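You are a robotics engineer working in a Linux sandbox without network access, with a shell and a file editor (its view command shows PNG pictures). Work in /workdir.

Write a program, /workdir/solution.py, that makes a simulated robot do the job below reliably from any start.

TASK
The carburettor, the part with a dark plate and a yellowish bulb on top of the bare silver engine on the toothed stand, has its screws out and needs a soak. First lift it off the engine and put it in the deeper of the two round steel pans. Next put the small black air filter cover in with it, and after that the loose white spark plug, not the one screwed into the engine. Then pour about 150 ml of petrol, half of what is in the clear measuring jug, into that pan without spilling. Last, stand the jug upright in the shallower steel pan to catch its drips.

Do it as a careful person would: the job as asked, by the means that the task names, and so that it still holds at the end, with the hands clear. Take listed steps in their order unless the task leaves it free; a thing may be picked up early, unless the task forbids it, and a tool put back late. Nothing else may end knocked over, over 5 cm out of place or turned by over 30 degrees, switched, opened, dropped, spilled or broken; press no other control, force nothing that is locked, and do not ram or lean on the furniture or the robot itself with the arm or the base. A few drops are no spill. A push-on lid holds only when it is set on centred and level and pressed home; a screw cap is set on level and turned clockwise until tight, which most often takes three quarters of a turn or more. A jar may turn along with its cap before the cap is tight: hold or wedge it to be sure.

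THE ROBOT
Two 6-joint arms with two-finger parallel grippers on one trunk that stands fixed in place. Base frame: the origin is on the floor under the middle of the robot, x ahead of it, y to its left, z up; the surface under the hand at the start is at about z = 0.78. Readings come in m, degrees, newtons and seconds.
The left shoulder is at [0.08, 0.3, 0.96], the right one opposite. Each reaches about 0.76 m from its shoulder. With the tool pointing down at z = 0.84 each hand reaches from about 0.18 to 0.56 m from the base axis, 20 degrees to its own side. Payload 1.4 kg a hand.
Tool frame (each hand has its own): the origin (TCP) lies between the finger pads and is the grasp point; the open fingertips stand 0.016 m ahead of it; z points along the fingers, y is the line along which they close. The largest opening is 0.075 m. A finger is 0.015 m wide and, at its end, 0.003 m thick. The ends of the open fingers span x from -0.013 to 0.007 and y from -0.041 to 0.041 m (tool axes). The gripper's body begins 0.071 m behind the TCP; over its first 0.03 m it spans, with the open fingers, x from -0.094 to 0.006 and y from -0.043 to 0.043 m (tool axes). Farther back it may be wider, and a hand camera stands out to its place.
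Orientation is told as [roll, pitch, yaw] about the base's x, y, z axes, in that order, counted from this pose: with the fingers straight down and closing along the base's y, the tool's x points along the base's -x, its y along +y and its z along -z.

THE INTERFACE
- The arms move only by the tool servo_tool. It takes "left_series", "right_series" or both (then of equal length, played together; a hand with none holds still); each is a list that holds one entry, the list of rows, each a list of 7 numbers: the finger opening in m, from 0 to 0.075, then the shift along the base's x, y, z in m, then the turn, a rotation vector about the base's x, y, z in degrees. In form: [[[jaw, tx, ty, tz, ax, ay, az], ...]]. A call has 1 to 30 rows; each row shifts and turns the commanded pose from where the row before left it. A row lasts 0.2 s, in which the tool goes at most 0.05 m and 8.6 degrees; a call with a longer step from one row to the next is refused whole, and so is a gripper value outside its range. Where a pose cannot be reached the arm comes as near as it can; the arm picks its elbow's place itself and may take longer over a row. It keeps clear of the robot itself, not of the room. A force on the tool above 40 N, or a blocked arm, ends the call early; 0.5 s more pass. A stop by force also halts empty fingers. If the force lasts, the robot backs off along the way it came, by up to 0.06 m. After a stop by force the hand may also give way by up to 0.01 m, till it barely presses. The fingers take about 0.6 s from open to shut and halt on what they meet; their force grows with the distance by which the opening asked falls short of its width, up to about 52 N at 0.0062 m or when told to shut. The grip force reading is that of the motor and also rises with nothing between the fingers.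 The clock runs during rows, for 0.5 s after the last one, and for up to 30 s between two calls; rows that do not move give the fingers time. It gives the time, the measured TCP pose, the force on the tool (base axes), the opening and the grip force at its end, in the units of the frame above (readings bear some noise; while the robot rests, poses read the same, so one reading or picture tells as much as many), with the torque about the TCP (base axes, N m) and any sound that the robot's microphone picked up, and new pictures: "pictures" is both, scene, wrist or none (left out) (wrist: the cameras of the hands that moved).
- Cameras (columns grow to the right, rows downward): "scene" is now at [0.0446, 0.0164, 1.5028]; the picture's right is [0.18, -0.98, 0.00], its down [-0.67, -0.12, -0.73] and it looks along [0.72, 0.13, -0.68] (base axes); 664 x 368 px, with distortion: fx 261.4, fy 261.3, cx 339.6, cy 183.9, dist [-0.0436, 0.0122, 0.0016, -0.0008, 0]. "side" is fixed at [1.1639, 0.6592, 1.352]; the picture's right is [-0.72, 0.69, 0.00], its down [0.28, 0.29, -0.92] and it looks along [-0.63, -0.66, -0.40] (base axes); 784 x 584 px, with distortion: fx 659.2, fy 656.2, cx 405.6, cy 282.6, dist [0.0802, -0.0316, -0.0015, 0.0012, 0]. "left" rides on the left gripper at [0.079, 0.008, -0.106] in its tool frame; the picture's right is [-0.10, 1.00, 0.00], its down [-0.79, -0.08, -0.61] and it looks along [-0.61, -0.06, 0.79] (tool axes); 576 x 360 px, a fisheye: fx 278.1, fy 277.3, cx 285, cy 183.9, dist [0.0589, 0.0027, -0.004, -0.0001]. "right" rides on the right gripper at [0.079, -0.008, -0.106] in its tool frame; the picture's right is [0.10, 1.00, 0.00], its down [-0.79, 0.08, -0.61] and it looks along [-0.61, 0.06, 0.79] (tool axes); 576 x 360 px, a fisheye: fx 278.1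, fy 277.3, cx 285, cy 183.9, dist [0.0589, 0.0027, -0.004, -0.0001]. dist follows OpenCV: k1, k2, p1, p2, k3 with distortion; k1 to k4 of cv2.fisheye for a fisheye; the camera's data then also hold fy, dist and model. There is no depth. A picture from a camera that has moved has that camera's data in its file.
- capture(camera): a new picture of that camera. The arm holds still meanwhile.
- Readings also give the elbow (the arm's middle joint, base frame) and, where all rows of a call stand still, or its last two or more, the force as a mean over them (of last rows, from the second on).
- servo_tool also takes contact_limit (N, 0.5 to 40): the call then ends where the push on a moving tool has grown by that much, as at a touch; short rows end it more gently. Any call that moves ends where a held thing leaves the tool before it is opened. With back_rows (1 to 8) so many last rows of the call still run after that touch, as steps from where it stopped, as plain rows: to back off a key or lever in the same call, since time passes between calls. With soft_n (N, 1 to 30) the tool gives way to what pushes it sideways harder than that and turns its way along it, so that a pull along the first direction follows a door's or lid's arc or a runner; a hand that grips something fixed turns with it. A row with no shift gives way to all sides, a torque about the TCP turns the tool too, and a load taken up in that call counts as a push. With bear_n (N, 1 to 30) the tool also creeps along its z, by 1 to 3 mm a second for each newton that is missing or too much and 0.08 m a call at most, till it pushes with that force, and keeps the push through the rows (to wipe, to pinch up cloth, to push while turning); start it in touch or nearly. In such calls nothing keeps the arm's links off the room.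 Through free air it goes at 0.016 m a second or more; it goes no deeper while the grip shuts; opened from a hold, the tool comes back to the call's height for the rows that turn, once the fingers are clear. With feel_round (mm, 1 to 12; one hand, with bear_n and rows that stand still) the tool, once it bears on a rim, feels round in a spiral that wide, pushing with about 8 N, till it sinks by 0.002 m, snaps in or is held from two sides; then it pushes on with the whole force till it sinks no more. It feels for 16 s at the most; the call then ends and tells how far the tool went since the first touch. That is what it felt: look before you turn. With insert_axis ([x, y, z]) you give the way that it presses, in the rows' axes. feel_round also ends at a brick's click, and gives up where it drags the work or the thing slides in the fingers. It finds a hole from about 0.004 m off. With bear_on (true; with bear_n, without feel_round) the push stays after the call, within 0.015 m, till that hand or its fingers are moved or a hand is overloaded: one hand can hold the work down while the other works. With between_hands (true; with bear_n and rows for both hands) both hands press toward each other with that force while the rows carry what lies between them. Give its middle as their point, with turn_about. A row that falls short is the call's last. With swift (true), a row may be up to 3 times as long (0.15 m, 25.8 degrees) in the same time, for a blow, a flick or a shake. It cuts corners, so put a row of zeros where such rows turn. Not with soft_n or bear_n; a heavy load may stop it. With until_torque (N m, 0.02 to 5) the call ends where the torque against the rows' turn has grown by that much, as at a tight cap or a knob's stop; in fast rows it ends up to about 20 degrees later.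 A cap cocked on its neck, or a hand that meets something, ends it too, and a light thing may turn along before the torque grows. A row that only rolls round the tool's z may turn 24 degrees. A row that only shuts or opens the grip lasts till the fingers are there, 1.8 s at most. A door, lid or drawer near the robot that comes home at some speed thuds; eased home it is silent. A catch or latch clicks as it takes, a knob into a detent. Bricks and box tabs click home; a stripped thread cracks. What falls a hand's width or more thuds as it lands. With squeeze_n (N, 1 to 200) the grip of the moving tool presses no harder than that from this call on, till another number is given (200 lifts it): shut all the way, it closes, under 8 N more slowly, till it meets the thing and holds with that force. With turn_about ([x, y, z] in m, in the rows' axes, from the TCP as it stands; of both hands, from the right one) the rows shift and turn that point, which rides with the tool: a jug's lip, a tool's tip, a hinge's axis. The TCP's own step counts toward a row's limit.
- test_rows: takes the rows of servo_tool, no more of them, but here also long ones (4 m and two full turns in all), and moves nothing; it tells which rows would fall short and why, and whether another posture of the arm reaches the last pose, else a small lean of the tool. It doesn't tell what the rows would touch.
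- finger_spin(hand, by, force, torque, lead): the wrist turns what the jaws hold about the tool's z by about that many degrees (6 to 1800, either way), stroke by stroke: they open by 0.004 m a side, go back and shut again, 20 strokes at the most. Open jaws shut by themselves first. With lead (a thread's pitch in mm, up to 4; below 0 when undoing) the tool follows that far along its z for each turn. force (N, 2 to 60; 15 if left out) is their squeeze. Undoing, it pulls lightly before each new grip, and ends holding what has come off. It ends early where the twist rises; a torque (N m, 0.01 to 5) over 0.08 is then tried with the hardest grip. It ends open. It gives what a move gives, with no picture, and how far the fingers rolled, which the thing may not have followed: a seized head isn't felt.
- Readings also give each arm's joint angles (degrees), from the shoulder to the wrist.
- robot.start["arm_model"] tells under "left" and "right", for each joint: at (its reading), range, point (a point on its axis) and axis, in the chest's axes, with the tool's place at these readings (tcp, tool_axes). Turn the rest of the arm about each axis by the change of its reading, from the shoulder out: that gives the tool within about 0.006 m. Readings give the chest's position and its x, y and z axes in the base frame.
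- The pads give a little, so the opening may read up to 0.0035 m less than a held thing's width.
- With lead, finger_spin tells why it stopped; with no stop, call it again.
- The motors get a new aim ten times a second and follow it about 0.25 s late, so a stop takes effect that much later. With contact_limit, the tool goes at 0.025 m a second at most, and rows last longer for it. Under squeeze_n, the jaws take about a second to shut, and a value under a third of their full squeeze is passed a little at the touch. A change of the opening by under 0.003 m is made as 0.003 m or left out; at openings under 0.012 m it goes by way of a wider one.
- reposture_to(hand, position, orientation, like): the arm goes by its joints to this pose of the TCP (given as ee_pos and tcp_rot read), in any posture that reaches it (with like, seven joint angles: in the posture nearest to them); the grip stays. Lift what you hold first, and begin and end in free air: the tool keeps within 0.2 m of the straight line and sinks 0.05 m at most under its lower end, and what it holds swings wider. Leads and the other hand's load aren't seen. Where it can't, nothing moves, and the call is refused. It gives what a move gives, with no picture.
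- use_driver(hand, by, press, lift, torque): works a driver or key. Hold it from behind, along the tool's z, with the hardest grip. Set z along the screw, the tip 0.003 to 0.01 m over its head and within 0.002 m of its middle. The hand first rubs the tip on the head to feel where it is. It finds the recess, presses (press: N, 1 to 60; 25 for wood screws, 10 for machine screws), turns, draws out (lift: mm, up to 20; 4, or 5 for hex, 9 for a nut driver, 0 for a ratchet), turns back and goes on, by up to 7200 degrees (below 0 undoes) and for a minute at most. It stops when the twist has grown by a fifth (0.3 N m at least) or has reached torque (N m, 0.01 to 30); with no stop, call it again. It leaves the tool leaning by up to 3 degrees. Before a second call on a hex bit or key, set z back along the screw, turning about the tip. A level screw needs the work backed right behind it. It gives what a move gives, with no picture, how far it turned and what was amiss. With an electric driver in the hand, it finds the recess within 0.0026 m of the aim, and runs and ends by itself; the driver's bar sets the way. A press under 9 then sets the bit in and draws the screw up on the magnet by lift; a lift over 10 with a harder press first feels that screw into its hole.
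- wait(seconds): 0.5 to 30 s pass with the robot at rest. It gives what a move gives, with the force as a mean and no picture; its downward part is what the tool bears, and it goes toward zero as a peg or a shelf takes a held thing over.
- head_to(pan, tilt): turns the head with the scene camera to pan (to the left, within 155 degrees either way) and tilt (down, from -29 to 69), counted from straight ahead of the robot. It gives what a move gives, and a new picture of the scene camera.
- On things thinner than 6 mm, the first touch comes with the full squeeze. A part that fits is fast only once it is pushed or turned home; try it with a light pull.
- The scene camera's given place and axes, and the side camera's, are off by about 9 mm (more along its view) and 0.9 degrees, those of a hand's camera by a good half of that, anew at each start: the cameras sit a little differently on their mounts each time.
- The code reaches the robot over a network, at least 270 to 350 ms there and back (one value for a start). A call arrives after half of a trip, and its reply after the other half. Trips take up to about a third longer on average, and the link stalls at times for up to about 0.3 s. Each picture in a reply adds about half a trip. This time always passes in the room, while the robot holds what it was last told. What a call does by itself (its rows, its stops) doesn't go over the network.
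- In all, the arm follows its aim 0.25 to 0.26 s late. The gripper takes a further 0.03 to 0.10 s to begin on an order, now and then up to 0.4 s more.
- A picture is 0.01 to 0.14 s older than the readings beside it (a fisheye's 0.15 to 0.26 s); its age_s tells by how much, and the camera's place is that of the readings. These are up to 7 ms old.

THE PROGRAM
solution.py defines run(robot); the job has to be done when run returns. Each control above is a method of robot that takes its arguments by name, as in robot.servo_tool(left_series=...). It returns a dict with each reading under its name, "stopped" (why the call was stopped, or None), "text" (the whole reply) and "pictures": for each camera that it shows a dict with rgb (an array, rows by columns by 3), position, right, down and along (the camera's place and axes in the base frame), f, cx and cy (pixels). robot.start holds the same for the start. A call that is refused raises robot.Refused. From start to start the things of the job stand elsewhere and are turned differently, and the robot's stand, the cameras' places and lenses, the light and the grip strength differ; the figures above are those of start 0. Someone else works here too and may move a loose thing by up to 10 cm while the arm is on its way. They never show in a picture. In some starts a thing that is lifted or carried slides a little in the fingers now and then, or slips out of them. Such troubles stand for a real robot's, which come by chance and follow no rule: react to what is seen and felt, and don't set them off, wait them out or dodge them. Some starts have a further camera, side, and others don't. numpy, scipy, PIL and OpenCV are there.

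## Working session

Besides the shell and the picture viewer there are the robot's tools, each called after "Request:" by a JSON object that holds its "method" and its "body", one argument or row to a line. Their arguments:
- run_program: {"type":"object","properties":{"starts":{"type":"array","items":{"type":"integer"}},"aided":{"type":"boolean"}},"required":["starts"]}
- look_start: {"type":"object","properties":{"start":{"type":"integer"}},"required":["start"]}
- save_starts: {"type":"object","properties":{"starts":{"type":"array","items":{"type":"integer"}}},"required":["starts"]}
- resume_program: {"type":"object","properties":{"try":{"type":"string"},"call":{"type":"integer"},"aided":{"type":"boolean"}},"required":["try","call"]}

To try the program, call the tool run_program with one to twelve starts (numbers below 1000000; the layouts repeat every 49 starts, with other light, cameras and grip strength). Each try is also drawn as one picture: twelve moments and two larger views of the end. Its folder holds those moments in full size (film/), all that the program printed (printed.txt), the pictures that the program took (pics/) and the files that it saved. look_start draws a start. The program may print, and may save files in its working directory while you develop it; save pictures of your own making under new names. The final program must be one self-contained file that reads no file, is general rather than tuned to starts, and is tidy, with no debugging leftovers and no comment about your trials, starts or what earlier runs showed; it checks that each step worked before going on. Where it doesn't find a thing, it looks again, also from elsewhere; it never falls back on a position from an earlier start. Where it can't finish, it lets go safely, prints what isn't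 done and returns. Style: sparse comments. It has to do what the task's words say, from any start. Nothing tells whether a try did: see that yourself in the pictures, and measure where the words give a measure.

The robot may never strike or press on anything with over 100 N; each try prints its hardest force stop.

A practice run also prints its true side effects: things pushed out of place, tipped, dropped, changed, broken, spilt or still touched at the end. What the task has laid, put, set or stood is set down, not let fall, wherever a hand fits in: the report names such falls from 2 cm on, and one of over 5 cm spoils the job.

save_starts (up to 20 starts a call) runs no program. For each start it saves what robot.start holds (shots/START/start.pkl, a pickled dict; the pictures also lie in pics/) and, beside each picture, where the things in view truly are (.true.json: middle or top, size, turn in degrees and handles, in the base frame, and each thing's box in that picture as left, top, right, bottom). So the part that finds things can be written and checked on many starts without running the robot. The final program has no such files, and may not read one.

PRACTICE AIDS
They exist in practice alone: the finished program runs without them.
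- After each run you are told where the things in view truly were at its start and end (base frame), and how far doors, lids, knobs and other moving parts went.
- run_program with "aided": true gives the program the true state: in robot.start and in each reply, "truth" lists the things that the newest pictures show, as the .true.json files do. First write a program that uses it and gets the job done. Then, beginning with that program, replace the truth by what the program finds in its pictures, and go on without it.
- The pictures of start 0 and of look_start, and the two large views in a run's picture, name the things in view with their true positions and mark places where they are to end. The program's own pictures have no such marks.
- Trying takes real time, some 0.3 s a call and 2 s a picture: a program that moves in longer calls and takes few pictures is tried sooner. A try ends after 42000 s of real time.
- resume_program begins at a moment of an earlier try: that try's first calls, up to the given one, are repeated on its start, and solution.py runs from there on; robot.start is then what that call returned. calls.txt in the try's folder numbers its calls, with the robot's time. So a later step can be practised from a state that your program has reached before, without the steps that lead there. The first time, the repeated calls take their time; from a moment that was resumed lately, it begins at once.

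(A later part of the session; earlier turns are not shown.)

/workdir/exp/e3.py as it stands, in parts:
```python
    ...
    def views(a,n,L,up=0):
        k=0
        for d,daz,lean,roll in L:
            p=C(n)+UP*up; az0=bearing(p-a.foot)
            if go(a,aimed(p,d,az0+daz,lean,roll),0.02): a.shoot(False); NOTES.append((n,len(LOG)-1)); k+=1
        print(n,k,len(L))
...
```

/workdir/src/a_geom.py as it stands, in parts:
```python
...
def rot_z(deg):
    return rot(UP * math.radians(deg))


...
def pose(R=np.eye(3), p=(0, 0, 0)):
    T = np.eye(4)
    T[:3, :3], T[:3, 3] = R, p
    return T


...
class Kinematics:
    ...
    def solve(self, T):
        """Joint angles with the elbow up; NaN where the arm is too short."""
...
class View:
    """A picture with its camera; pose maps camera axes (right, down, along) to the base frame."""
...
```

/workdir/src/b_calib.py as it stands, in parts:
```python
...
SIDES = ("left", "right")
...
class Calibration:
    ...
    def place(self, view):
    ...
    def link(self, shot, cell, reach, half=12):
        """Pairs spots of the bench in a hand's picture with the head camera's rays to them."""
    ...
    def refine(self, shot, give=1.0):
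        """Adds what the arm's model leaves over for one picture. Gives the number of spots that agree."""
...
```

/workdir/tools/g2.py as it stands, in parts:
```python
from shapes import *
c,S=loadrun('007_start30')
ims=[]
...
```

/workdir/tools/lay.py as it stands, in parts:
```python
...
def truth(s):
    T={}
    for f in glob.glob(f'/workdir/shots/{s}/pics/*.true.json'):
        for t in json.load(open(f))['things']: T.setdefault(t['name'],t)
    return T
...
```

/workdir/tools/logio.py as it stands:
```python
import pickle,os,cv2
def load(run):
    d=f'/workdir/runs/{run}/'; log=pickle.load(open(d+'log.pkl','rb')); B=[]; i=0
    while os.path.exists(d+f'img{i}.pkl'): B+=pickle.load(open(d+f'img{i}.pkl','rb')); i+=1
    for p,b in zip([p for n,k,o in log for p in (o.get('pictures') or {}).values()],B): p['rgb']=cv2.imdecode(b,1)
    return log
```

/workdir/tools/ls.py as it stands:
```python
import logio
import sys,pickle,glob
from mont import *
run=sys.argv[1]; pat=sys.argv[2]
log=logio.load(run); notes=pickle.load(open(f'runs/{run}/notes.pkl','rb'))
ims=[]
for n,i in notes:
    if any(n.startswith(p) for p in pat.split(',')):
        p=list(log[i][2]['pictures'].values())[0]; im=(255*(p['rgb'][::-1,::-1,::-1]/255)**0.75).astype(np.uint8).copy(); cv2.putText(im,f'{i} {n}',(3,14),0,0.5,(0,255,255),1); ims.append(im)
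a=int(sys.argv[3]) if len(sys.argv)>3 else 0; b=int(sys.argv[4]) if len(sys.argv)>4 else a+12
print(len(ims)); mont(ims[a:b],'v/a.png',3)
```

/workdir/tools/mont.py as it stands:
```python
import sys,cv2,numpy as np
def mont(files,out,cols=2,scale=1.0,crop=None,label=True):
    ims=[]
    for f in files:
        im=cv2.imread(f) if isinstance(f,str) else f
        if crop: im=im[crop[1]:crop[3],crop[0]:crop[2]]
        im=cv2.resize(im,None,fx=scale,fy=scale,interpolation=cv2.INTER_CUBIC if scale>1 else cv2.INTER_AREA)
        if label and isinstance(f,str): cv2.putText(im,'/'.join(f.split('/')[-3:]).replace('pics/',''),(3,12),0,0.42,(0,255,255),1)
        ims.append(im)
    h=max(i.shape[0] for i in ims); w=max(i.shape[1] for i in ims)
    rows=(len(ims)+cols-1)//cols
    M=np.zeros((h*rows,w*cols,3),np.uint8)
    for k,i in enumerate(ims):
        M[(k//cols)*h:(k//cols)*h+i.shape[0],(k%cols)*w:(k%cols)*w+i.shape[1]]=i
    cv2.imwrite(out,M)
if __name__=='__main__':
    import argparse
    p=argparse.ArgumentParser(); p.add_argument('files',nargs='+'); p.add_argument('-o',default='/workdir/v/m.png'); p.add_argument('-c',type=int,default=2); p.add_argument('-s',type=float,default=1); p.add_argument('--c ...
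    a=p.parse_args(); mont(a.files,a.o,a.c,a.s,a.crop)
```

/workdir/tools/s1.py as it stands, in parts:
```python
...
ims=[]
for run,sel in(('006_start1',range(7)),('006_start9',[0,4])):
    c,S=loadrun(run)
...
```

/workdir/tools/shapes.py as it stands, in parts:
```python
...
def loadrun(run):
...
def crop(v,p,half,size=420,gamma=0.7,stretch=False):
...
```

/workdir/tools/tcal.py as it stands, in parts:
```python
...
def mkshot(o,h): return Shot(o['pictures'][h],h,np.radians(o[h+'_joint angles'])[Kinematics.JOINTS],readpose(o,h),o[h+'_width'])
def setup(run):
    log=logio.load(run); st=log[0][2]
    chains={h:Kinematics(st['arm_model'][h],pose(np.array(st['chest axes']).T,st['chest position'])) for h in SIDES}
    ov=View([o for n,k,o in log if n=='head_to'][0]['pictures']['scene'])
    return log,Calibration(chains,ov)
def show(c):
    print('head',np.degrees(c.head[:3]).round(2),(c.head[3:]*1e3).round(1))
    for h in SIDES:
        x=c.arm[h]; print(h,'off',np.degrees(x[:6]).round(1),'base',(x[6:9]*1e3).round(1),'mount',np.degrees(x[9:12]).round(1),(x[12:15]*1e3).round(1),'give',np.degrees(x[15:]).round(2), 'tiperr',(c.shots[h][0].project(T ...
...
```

View /workdir/runs/016_start16/film.png

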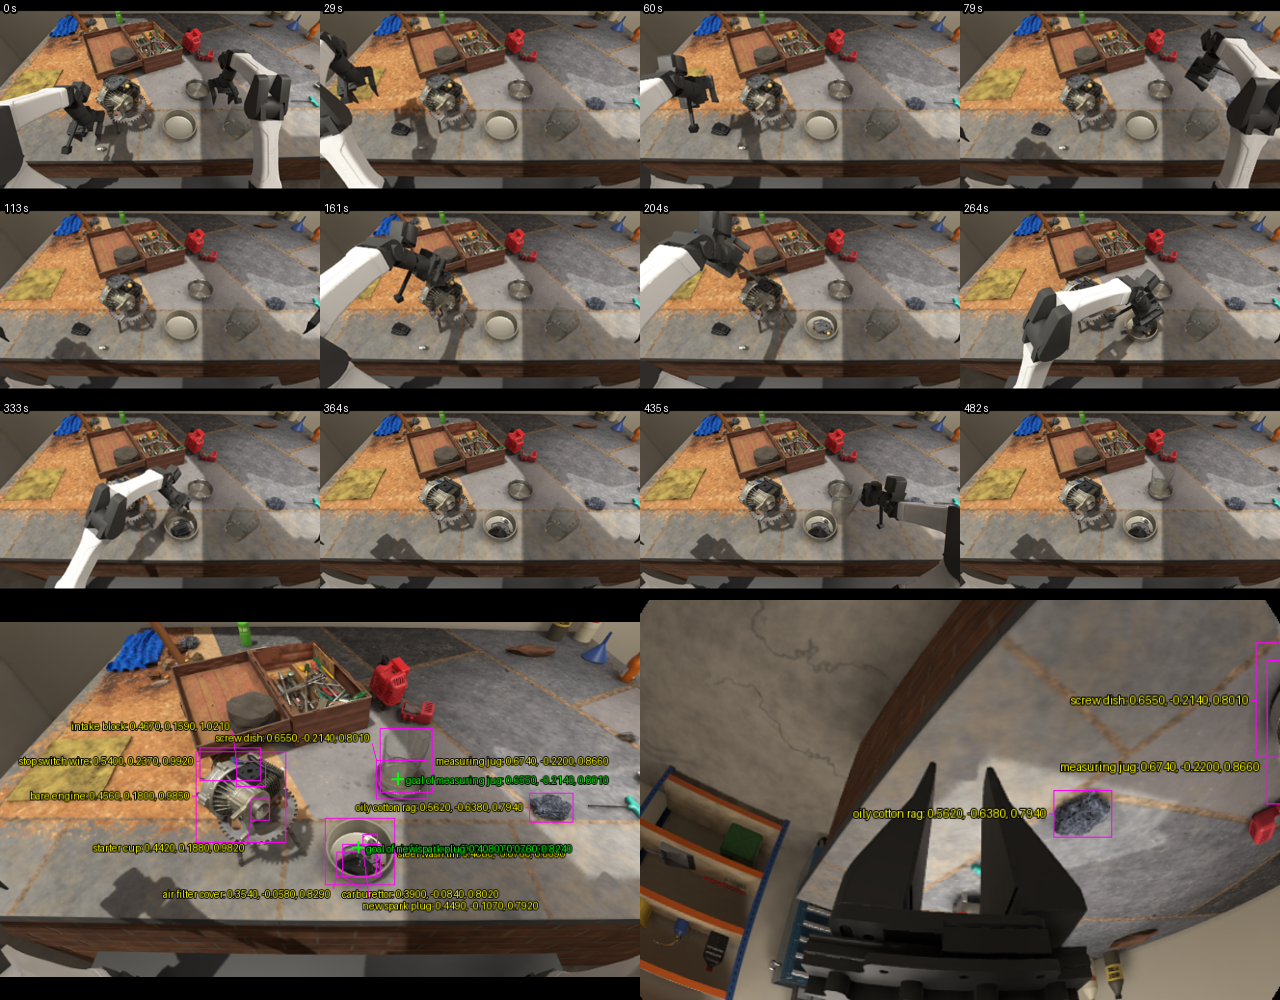

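```bash
cd /workdir && cat tools/dev.py | head -12 && cat > tools/data.py <<'E'
import logio,copy
from tcal import *
from d_plan import *
from shapes import crop,draw,circle
NAMES={'carb':'carburettor','cover':'air filter cover','plug':'new spark plug','tin':'steel wash tin','dish':'screw dish','jug':'measuring jug'}
RUNS=[f'016_start{s}' for s in(0,6,8,10,11,12,13,14,15,16,18,30)]
def TP(v,n):
    t=v.truth[NAMES[n]]; T=pose(rot_z(t['yaw']),t['centre'][:2]+[t['foot_top_z'][0]])
    return T@pose(p=[-0.017,0,0]) if n=='jug' else T
def data(run):
    f=f'/workdir/runs/{run}/views.pkl'
    if os.path.exists(f):
        c,S=pickle.load(open(f,'rb')); log=logio.load(run)
        for v in S: v.rgb=list(log[v.i][2]['pictures'].values())[0]['rgb']
        return c,S
    log,c=setup(run); notes={i:n for n,i in pickle.load(open(f'/workdir/runs/{run}/notes.pkl','rb'))}
    S=[];T={}; last=None
    for i,(n,k,o) in enumerate(log):
        for t in o.get('truth') or []: T[t['name']]=t
        if 'left_ee_pos' in o: last=o
        if i==0 or not o.get('pictures'): continue
        h=list(o['pictures'])[0]
        if h in SIDES: v=mkshot(dict(last,pictures=o['pictures']),h); v.name=notes.get(i,'shot')
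        else: v=View(o['pictures'][h]); v.name='head'
        v.truth=dict(T); v.fresh=[t['name'] for t in o.get('truth') or []]; v.i=i; v.now={k:x for k,x in last.items() if k.startswith(('left_','right_','time'))}; S.append(v)
        if v.name=='survey': c.shots[h].append(v)
    c.overview=next(v for v in S if v.name=='head'); c.solve()
    for v in S:
        if v.name=='head': c.place(v)
        elif v.name!='survey': c.link(v,0.002,0.012); v.good=c.refine(v)
    c.maps={}; keep=[v.rgb for v in S]
    for v in S: v.rgb=None
    pickle.dump((c,S),open(f,'wb'))
    for v,k in zip(S,keep): v.rgb=k
    return c,S
def bgr(v,g=0.75,flip=True):
    im=(255*(v.rgb[...,::-1]/255)**g).astype(np.uint8)
    return (im[::-1,::-1] if flip and v.fisheye else im).copy()
if __name__=='__main__':
    for run in sys.argv[1:]:
        c,S=data(run); print(run,len(S)); show(c)
E
(python tools/data.py 016_start{0,6,8,10,11,12} > /tmp/d1.txt 2>&1 &) ; python tools/data.py 016_start{13,14,15,16,18,30}; sleep 5; cat /tmp/d1.txt
```

```text
import sys,os,pickle,json,glob
sys.path.insert(0,'/workdir/src'); sys.path.insert(0,'/workdir/tools')
from a_geom import *
from mont import mont
from lay import truth
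np.set_printoptions(precision=4,suppress=True,linewidth=170)
Z=0.78
X0,X1,Y0,Y1=0.33,1.75,-1.3,0.95     # room frame = base frame of start 0
def room_offset(T):
    c=T['sprocket engine stand']['centre'] if 'sprocket engine stand' in T else None
    return np.array([round((0.557-c[0])/0.05)*0.05,round((0.165-c[1])/0.05)*0.05,0])
def grid(res):
016_start13 55
head [ 0.46 -0.35 -0.41] [ 7.8 -7.9  6.9]
left off [-0.6 -0.8  0.4  0.9  0.5  0.3] base [4.5 0.3 2.5] mount [0.1 0.1 0.2] [-3.2 -0.8  5.5] give [0.24 0.14 0.28] tiperr [ 0.3  0.  -0.4  0.1]
right off [-0.7 -0.5  0.4  1.2 -2.4  0.9] base [ 5.8 -5.4  0.8] mount [-0.6 -0.3 -0.4] [ 0.6  1.5 -3.1] give [-0.23  0.05  0.09] tiperr [ 0.3  0.1 -0.2 -0.1]
016_start14 61
head [-1.1  0.1 -0.2] [  7.9 -14.6 -17.8]
left off [-0.6 -0.7  0.4  0.1 -2.1 -3.8] base [2.9 2.9 3.1] mount [ 0.7  0.2 -0.2] [-0.6 -4.3  6.4] give [0.31 0.05 0.21] tiperr [ 0.2 -0.  -0.5  0.1]
right off [-0.3 -0.6  0.1  1.3  0.8  0.9] base [ 2.5  1.3 -0.9] mount [-1.   0.1  0.4] [-1.8 -3.6 -3.4] give [-0.06  0.02  0.22] tiperr [ 0.3 -0.  -0.3 -0.1]
016_start15 64
head [-0.84 -0.01  0.05] [  1.4   1.6 -15.9]
left off [-0.6 -0.7  0.5 -4.3 -2.  -2.6] base [-14.4   3.7   7.4] mount [ 0.2  0.5 -0.1] [ 1.6 -2.9  6.4] give [ 0.38  0.11 -0.22] tiperr [ 0.4  0.1 -0.4  0. ]
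right off [-0.4 -0.7  0.2  2.3  0.3 -8. ] base [ 8.5  6.1 -0.7] mount [-0.1 -0.2 -0.4] [ 3.2  1.9 -1.1] give [-0.07  0.04  0.25] tiperr [ 0.4 -0.1 -0.2  0.1]
016_start16 62
head [ 0.89 -0.04 -0.25] [-0.3 10.4  2.7]
left off [-0.1 -0.3  0.1 -1.6  0.8  1.4] base [-6.2  0.5  3. ] mount [-0.2  0.4  0. ] [ 1.7  0.6 -6.1] give [ 0.04 -0.1   0.29] tiperr [ 0.3 -0.1 -0.4  0.2]
right off [ 0.  -0.7  0.1  0.5  0.5 -1. ] base [ 1.5 -0.2  0.1] mount [-0.6 -0.1 -0.1] [-1.4  2.6 -1.5] give [ 0.15 -0.02  0.24] tiperr [ 0.2 -0.  -0.4  0.1]
016_start18 61
head [ 0.13  0.07 -0.17] [ 7.4  4.7 -8.9]
left off [-0.5 -0.9  0.1 -1.2  0.1 -0.2] base [-6.7  0.9  1.2] mount [-0.5  0.6  0.2] [ 2.9 -0.  -4. ] give [0.08 0.01 0.22] tiperr [ 0.2 -0.  -0.4  0.1]
right off [-0.8 -0.4  0.2  2.5 -2.6  1.9] base [12.4 -6.2  1.8] mount [-0.4 -0.5 -0.1] [-1.1  0.2  4.1] give [0.24 0.07 0.31] tiperr [ 0.3  0.1 -0.2 -0.1]
016_start30 62
head [-0.2   0.18  0.16] [ 1.7 -3.6 -4.2]
left off [-0.4 -0.7  0.2 -0.6 -0.7 -2.1] base [-1.9  2.   1.9] mount [ 0.4 -0.3  0.2] [-0.8 -2.9 -2.9] give [ 0.02 -0.07  0.39] tiperr [ 0.4 -0.1 -0.4  0.1]
right off [-0.1 -0.7  0.1  1.6  1.   0.4] base [ 5.4 -0.3  0.2] mount [-0.2 -0.4  0.5] [-0.3 -2.2  4.9] give [0.07 0.   0.24] tiperr [ 0.2 -0.1 -0.2  0.1]
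016_start0 55
head [-0.72 -0.9   0.25] [ 3.9 -1.7  1.8]
left off [-0.5 -0.6 -0.1 -2.3 -0.9 -1.1] base [-11.6   2.1   3.2] mount [-0.3  0.2 -0.4] [-1.9 -0.4 -4.8] give [ 0.3  -0.17  0.49] tiperr [ 0.4 -0.  -0.5  0. ]
right off [-0.7 -0.6 -0.1 -1.9 -2.8 -3.3] base [-10.1  -4.5   0.6] mount [-0.4  0.  -0.1] [6.6 3.5 0.2] give [ 0.2  -0.11  0.16] tiperr [ 0.3 -0.1 -0.3  0.1]
016_start6 62
head [0.07 0.12 0.64] [-2.4 -0.1 -9.7]
left off [ 0.1 -0.2  0.2 -0.4  1.9 -0.5] base [-2.3 -2.1  3.4] mount [-0.5  0.3  0.3] [ -0.1   1.7 -10.3] give [ 0.08 -0.1   0.13] tiperr [ 0.1 -0.2 -0.4  0.2]
right off [ 0.3 -1.  -0.5  5.9 -0.2  3.3] base [19.6 -8.5 -9.1] mount [-0.5  0.3  0.3] [ 1.4 -2.8  4.1] give [ 0.27 -0.62  0.91] tiperr [ 0.3  0.1 -0.2 -0.1]
016_start8 67
head [-0.1  -0.43 -0.42] [-6.3 -0.3 -5.8]
left off [-0.5 -0.4  0.4 -1.2 -0.3 -1.1] base [-2.6  0.   4.8] mount [-0.5  1.   0. ] [-0.6  2.1 -8.2] give [0.11 0.06 0.19] tiperr [ 0.3 -0.  -0.6  0.2]
right off [-0.5 -0.9 -0.3  4.  -0.8 -0.3] base [12.7 -2.1 -6.1] mount [-0.4 -0.6 -0.2] [ 1.3  2.  -7. ] give [ 0.18 -0.26  0.58] tiperr [ 0.4  0.1 -0.2 -0.1]
016_start10 62
head [-0.21  0.17 -0.18] [  3.9   2.  -13.3]
left off [-0.5 -0.9 -0.8  6.8  2.7 -1.9] base [20.9 -8.8 -9.4] mount [-0.7  1.4  0.1] [-1.1 -1.5 -7.8] give [ 0.33 -0.51  1.48] tiperr [ 0.2 -0.1 -0.5 -0. ]
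right off [-0.4 -0.8 -0.  -2.5 -1.  -0.5] base [-12.4  -2.5   1.7] mount [-0.9 -0.1  0.4] [ 3.2  0.7 -3.4] give [ 0.25 -0.1   0.36] tiperr [ 0.3 -0.  -0.2  0.1]
016_start11 62
head [-0.04 -0.38 -0.12] [ -0.7  -0.4 -12.7]
left off [-0.4 -0.6  0.6 -1.9  0.  -3.5] base [-3.5 -1.9  5. ] mount [ 0.3  0.  -0.2] [-2.8  5.8 -7.3] give [0.09 0.08 0.35] tiperr [ 0.2  0.  -0.4  0.1]
right off [-0.1 -0.6 -0.1  0.1  1.  -0.7] base [-3.3  1.  -0.7] mount [-1.1  0.4 -0.1] [ 2.7  3.4 -2.4] give [ 0.09 -0.18  0.33] tiperr [ 0.3  0.  -0.2 -0. ]
016_start12 63
head [ 0.06  0.25 -0.14] [ 0.7 -4.7 -5. ]
left off [-0.9 -0.7  0.2  1.1 -0.6 -3.3] base [ 5.5 -2.   2.8] mount [-0.3 -0.2  0.2] [ -3.6 -10.2 -12.2] give [ 0.39 -0.03  0.38] tiperr [ 0.3 -0.1 -0.5  0.2]
right off [-0.7 -0.7  0.1  0.7 -2.1  1.6] base [ 0.9 -6.5 -0.1] mount [-0.3 -0.1  0.4] [ 5.3 -5.  -8.3] give [ 0.1  -0.1   0.34] tiperr [ 0.2 -0.1 -0.1 -0. ]
```

```bash
cd /workdir && cat > /tmp/a.py <<'E'
import sys; sys.path.insert(0,'/workdir/tools')
from data import *
ims=[]
for r in RUNS:
    c,S=data(r); im=bgr(c.overview,0.85)[90:330,110:580].copy(); cv2.putText(im,r[9:],(3,14),0,0.5,(0,255,255),1); ims.append(im)
mont(ims[:6],'v/a.png',2,2); mont(ims[6:],'v/b.png',2,2)
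E
python /tmp/a.py
```

```text
(no output)
```

View /workdir/v/a.png

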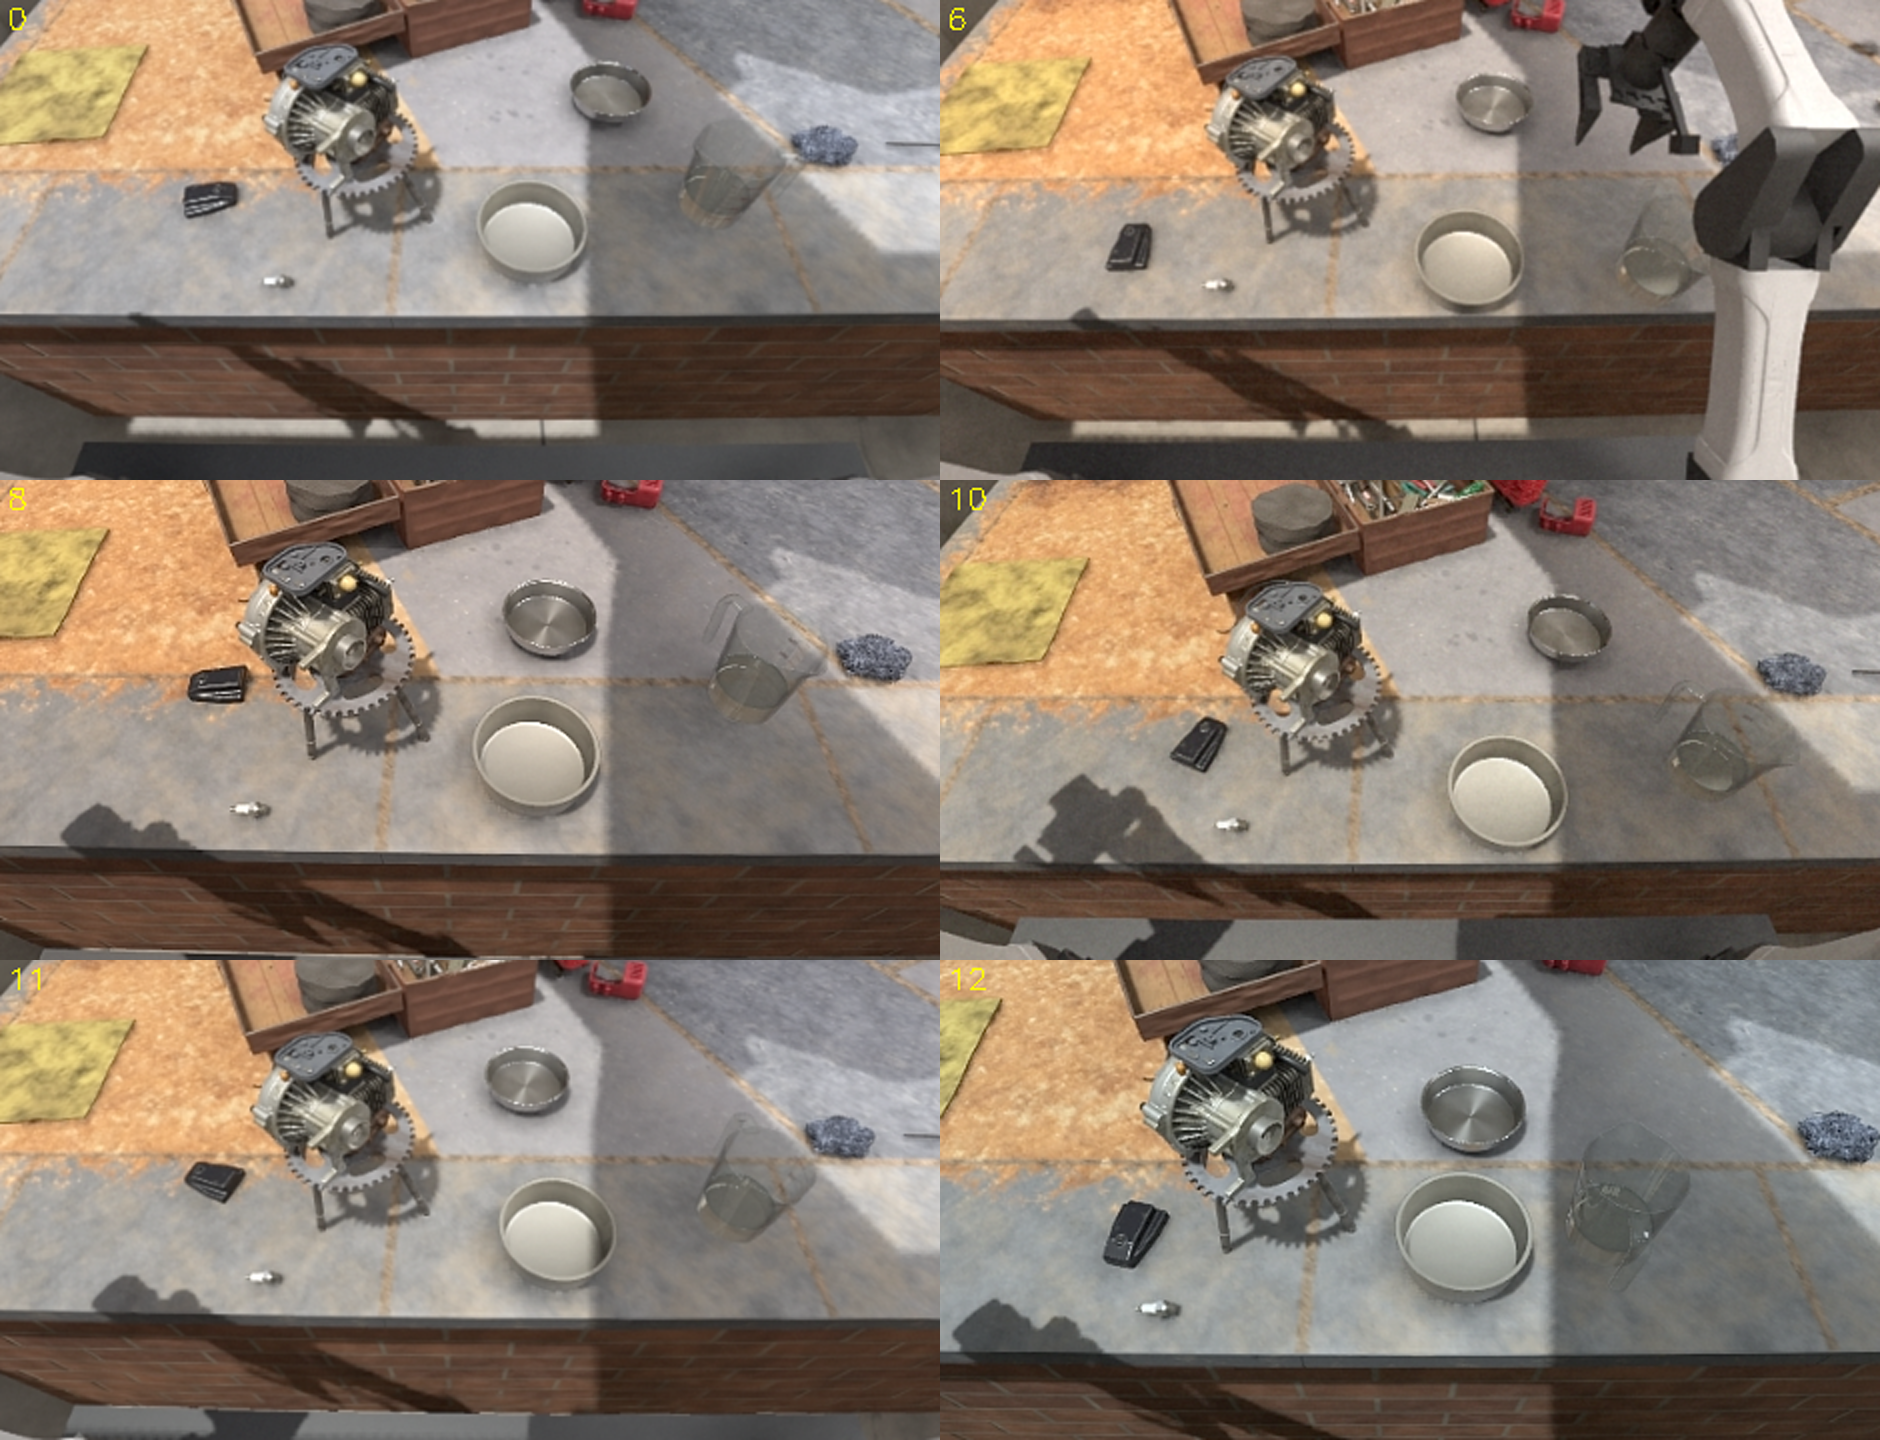

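```bash
cd /workdir && head -14 runs/016_start6/calls.txt | cut -c1-250; python tools/ls.py 016_start16 carb,cover 0 12; cp v/a.png v/c.png;  python tools/ls.py 016_start11 plug,jug 0 21
```

```text
1 1.6 s servo_tool
2 8.4 s servo_tool
3 9.4 s servo_tool
4 10.8 s servo_tool
5 13.3 s servo_tool
6 14.7 s head_to
7 21.7 s servo_tool
8 22.0 s capture
9 25.9 s servo_tool
10 26.2 s capture
11 29.2 s servo_tool
12 29.5 s capture
13 34.6 s servo_tool
14 34.9 s capture
14
23
```

View /workdir/v/c.png

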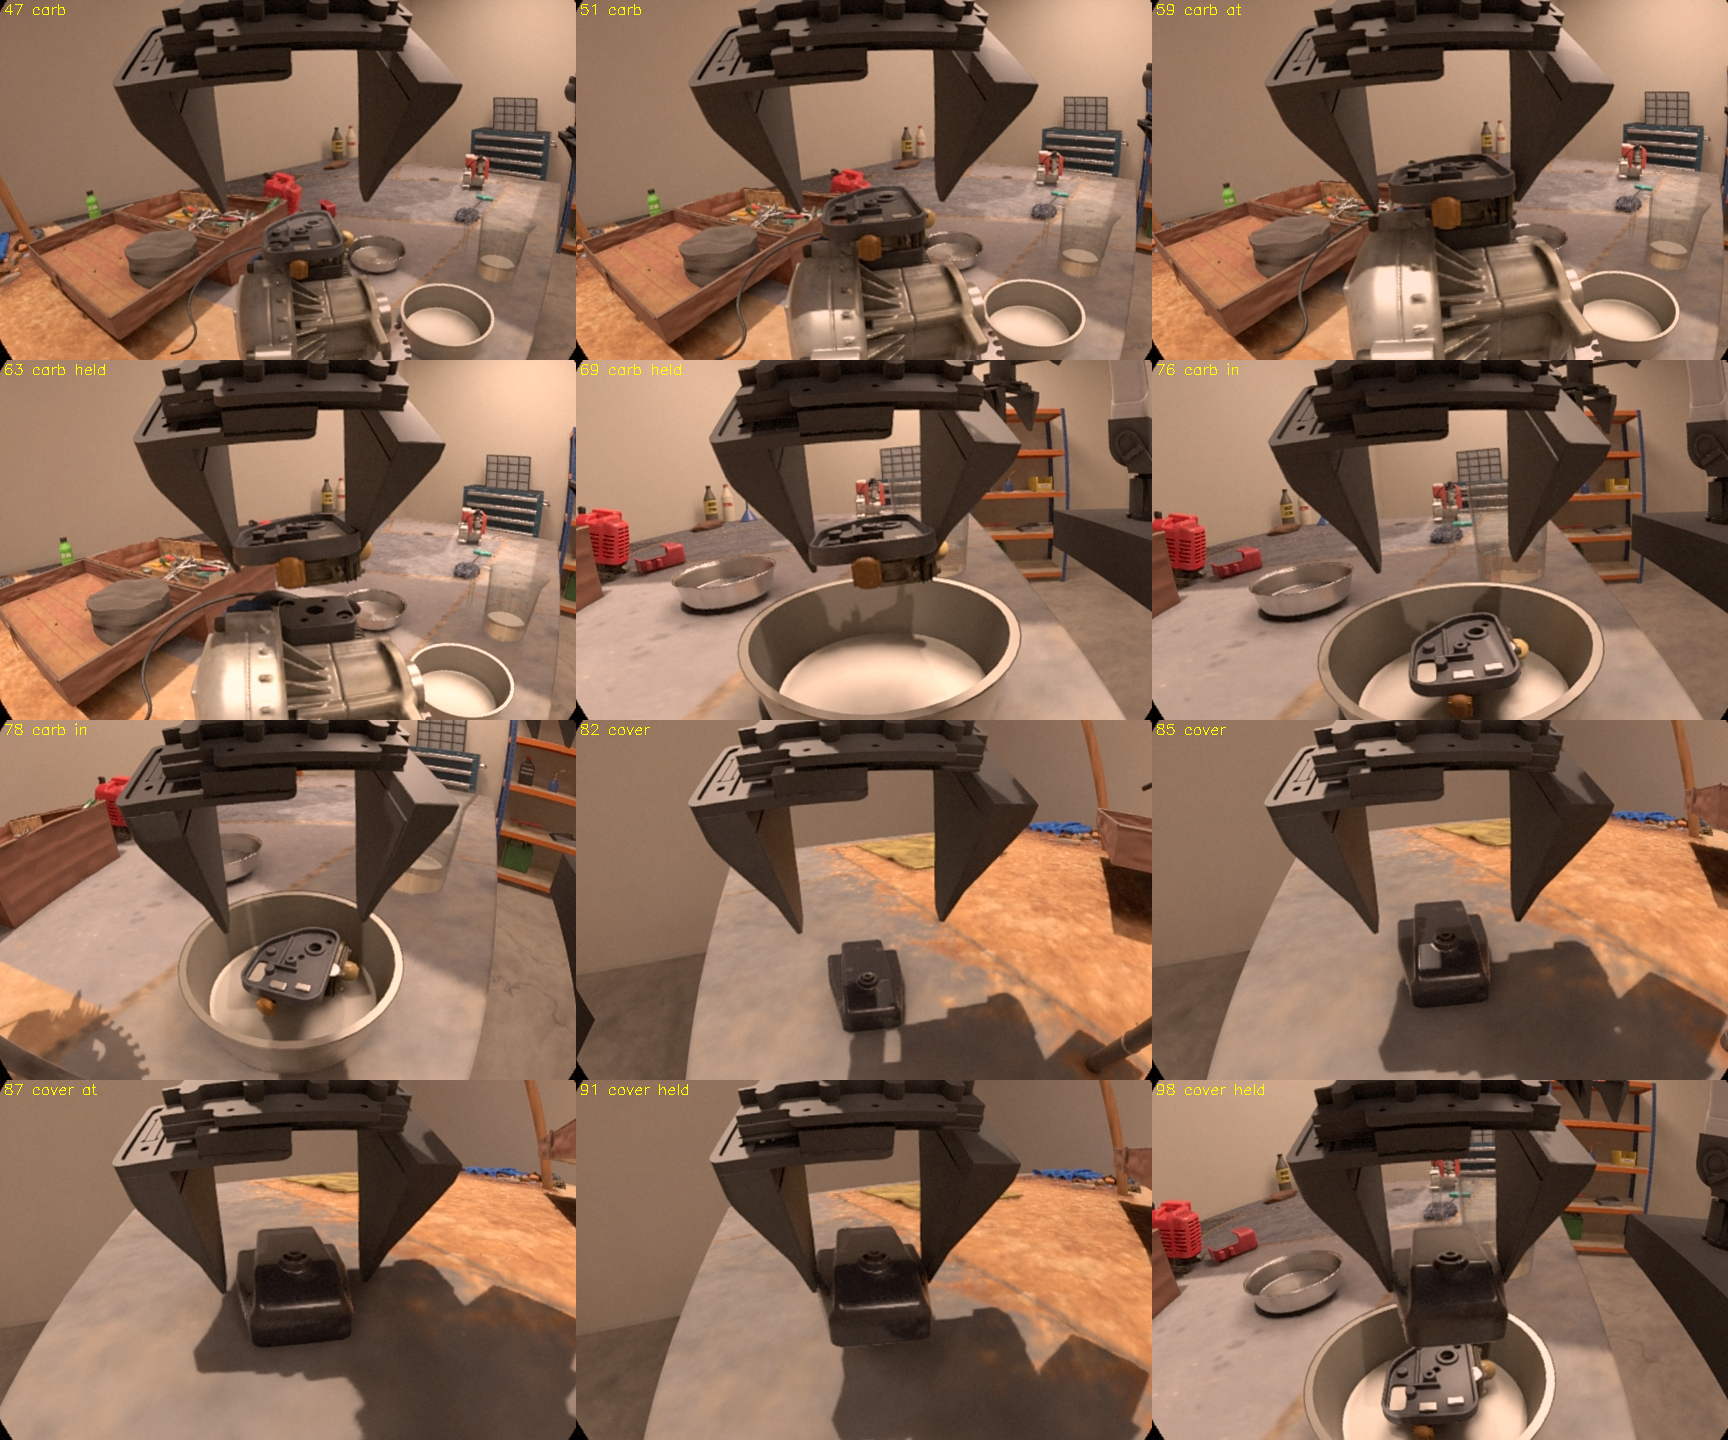

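View /workdir/v/a.png

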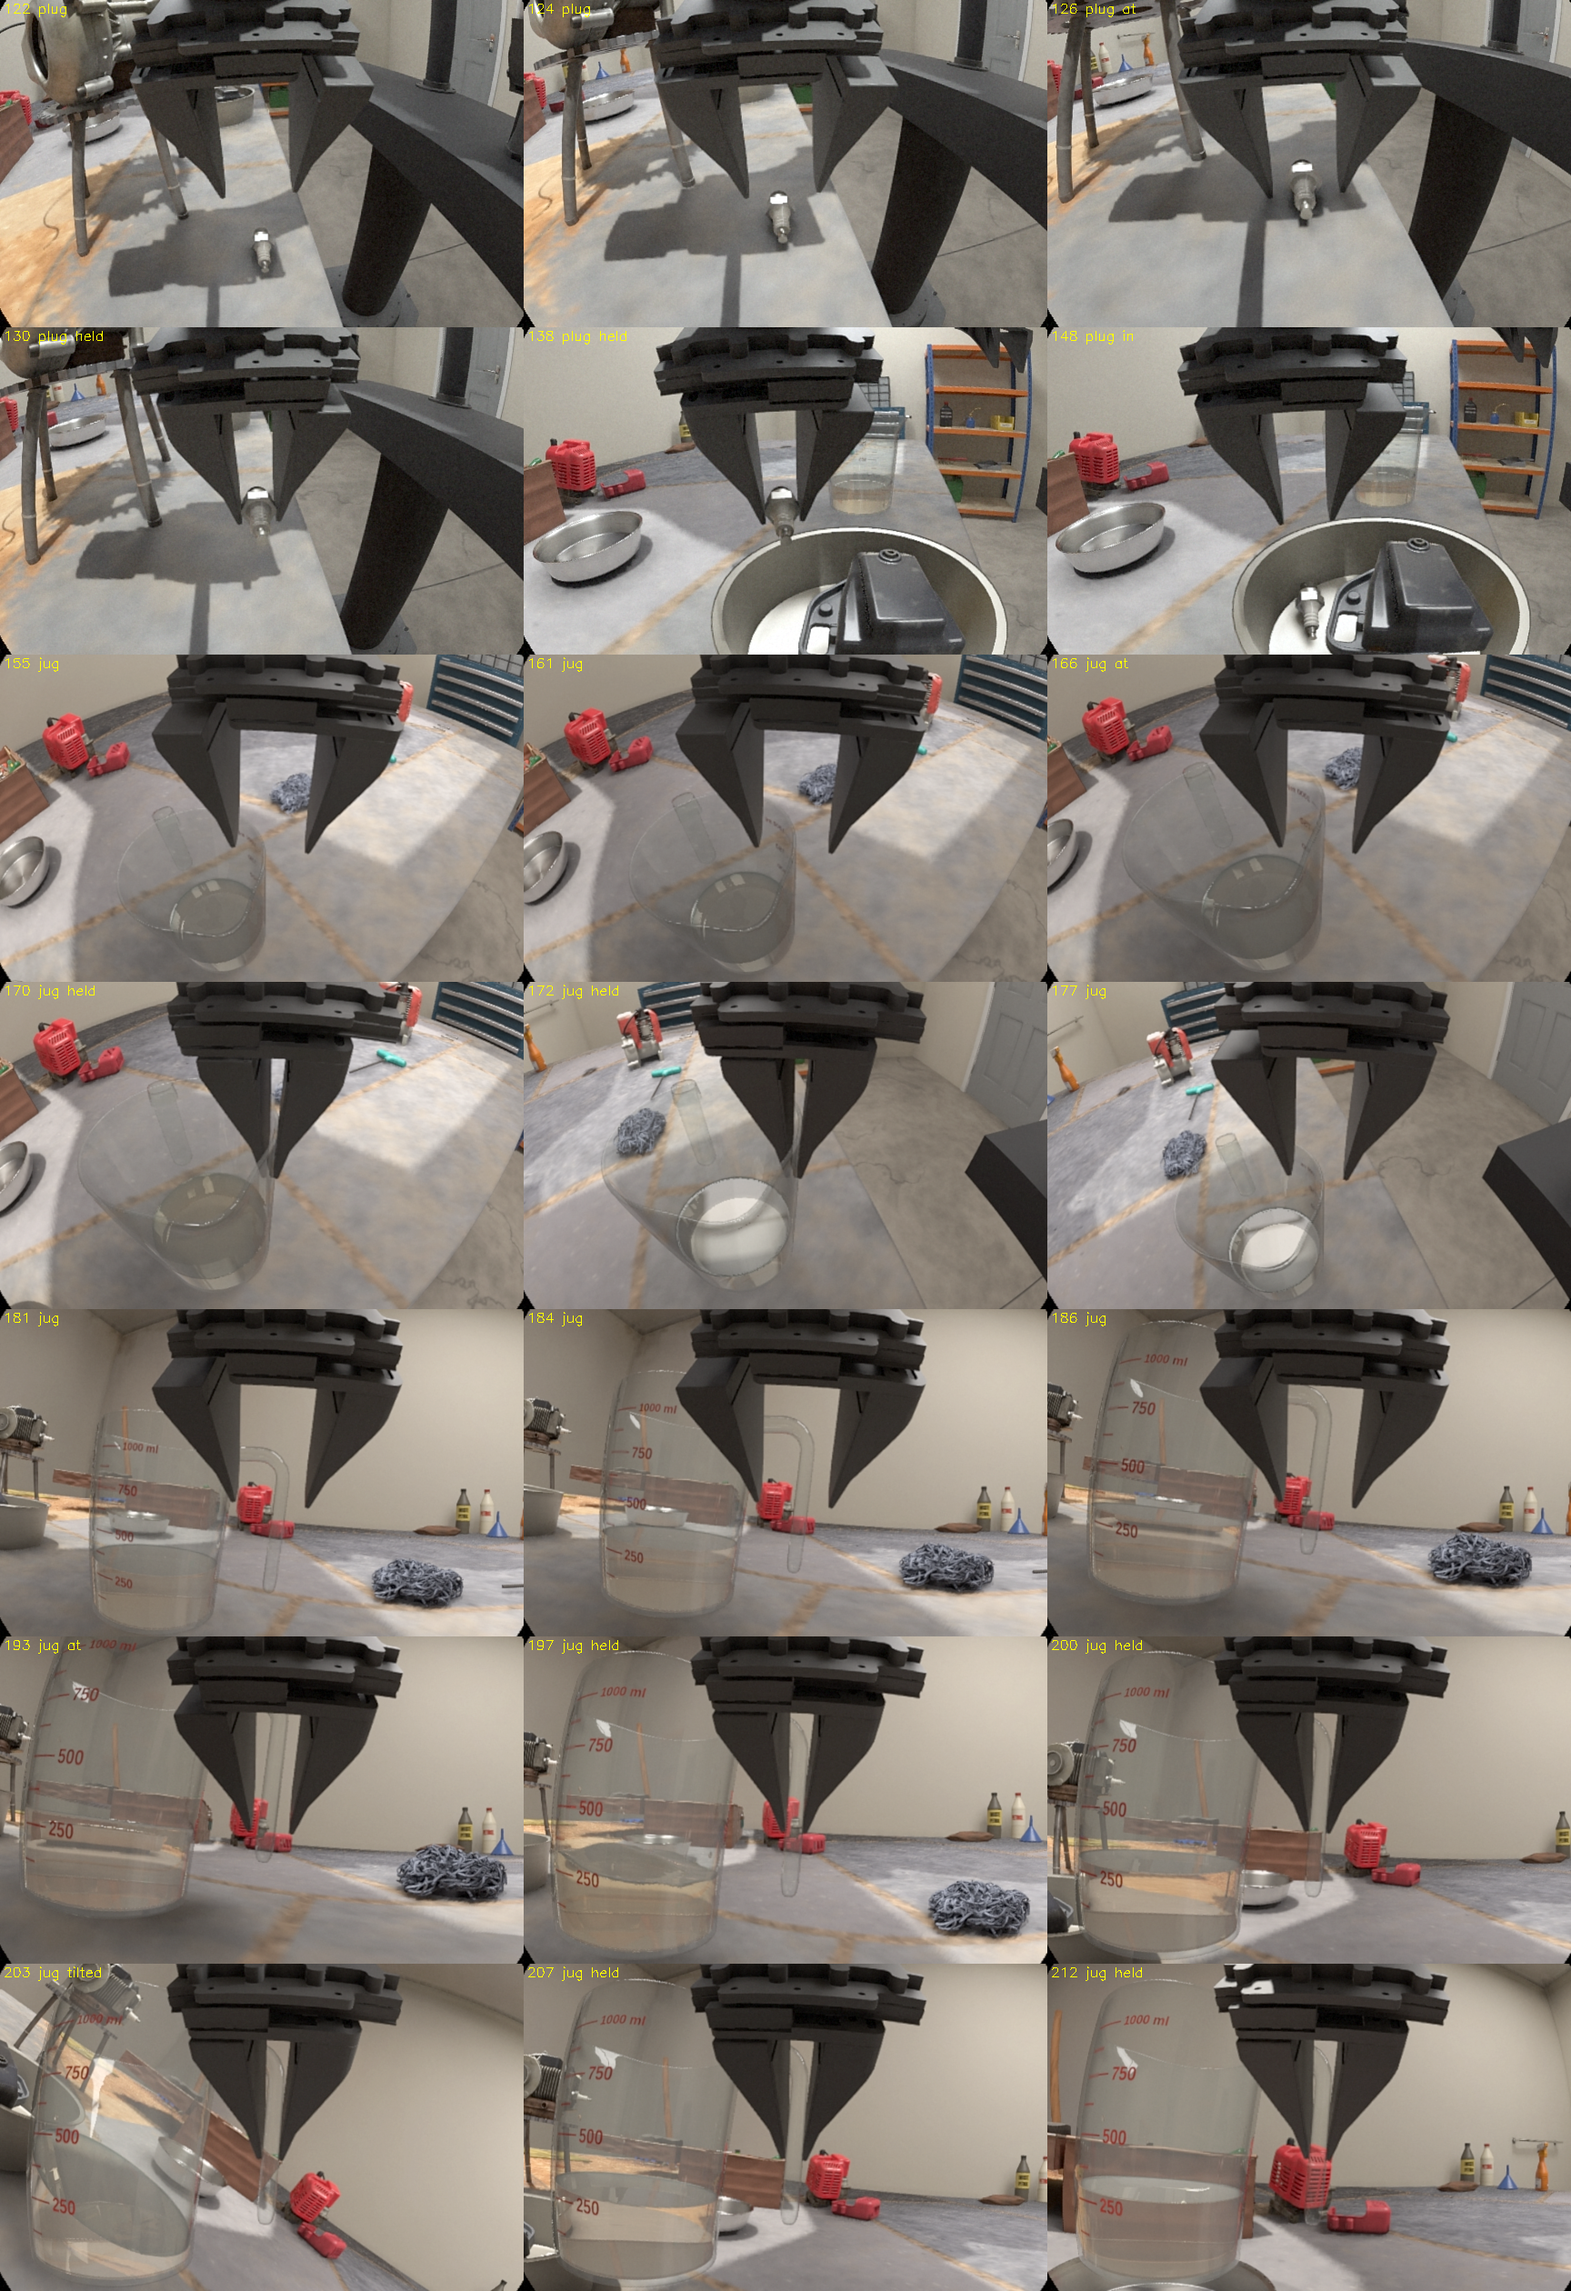

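```bash
cd /workdir && cat > /tmp/a.py <<'E'
import sys; sys.path.insert(0,'/workdir/tools')
from data import *
import shapes
ims=[]
for r in ['006_start1','006_start9','007_start30']:
    c,S=shapes.loadrun(r); print(r,[(v.i,v.name) for v in S if v.name!='survey'])
    for v in S:
        if v.name.startswith(('carb','lost','fall')) and len(ims)<20:
            t=v.truth[NAMES['carb']]; im,pr=crop(v,np.array(t['centre']),0.075,380,0.6); cv2.putText(im,f'{r} {v.i}',(3,14),0,0.5,(0,255,255),1); ims.append(im)
mont(ims,'v/a.png',5)
E
python /tmp/a.py; ls runs/007_start30 runs/008_start30
```

```text
006_start1 [(40, 'air filter cover'), (42, 'air filter cover'), (44, 'air filter cover'), (46, 'air filter cover'), (49, 'air filter cover'), (52, 'air filter cover'), (55, 'air filter cover'), (57, 'air filter cover'), (59, 'air filter cover'), (61, 'air filter cover'), (63, 'jaw'), (65, 'jaw'), (67, 'jaw'), (70, 'carburettor'), (72, 'carburettor'), (74, 'carburettor'), (76, 'carburettor'), (78, 'carburettor'), (81, 'carburettor'), (83, 'carburettor'), (88, 'measuring jug'), (90, 'measuring jug'), (92, 'measuring jug'), (94, 'measuring jug'), (96, 'measuring jug'), (99, 'measuring jug'), (101, 'steel wash tin'), (103, 'steel wash tin'), (105, 'steel wash tin'), (108, 'screw dish'), (110, 'screw dish')]
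006_start9 [(40, 'air filter cover'), (42, 'air filter cover'), (44, 'air filter cover'), (46, 'air filter cover'), (48, 'air filter cover'), (51, 'air filter cover'), (53, 'air filter cover'), (56, 'air filter cover'), (58, 'air filter cover'), (60, 'jaw'), (62, 'jaw'), (64, 'jaw'), (67, 'carburettor'), (69, 'carburettor'), (71, 'carburettor'), (73, 'carburettor'), (75, 'carburettor'), (78, 'carburettor'), (80, 'carburettor'), (84, 'measuring jug'), (86, 'measuring jug'), (88, 'measuring jug'), (90, 'measuring jug'), (92, 'measuring jug'), (95, 'measuring jug'), (97, 'steel wash tin'), (99, 'steel wash tin'), (102, 'steel wash tin')]
007_start30 [(44, 'carb'), (50, 'carb'), (53, 'carb'), (59, 'carb'), (62, 'carb'), (64, 'carb'), (69, 'carb held'), (75, 'carb held'), (78, 'carb held'), (80, 'carb in'), (83, 'carb in'), (85, 'carb in'), (87, 'carb in')]
runs/007_start30:
calls.txt
film.png
log.pkl
notes.pkl
printed.txt
shots.pkl
solution.py

runs/008_start30:
calls.txt
film.png
printed.txt
solution.py
```

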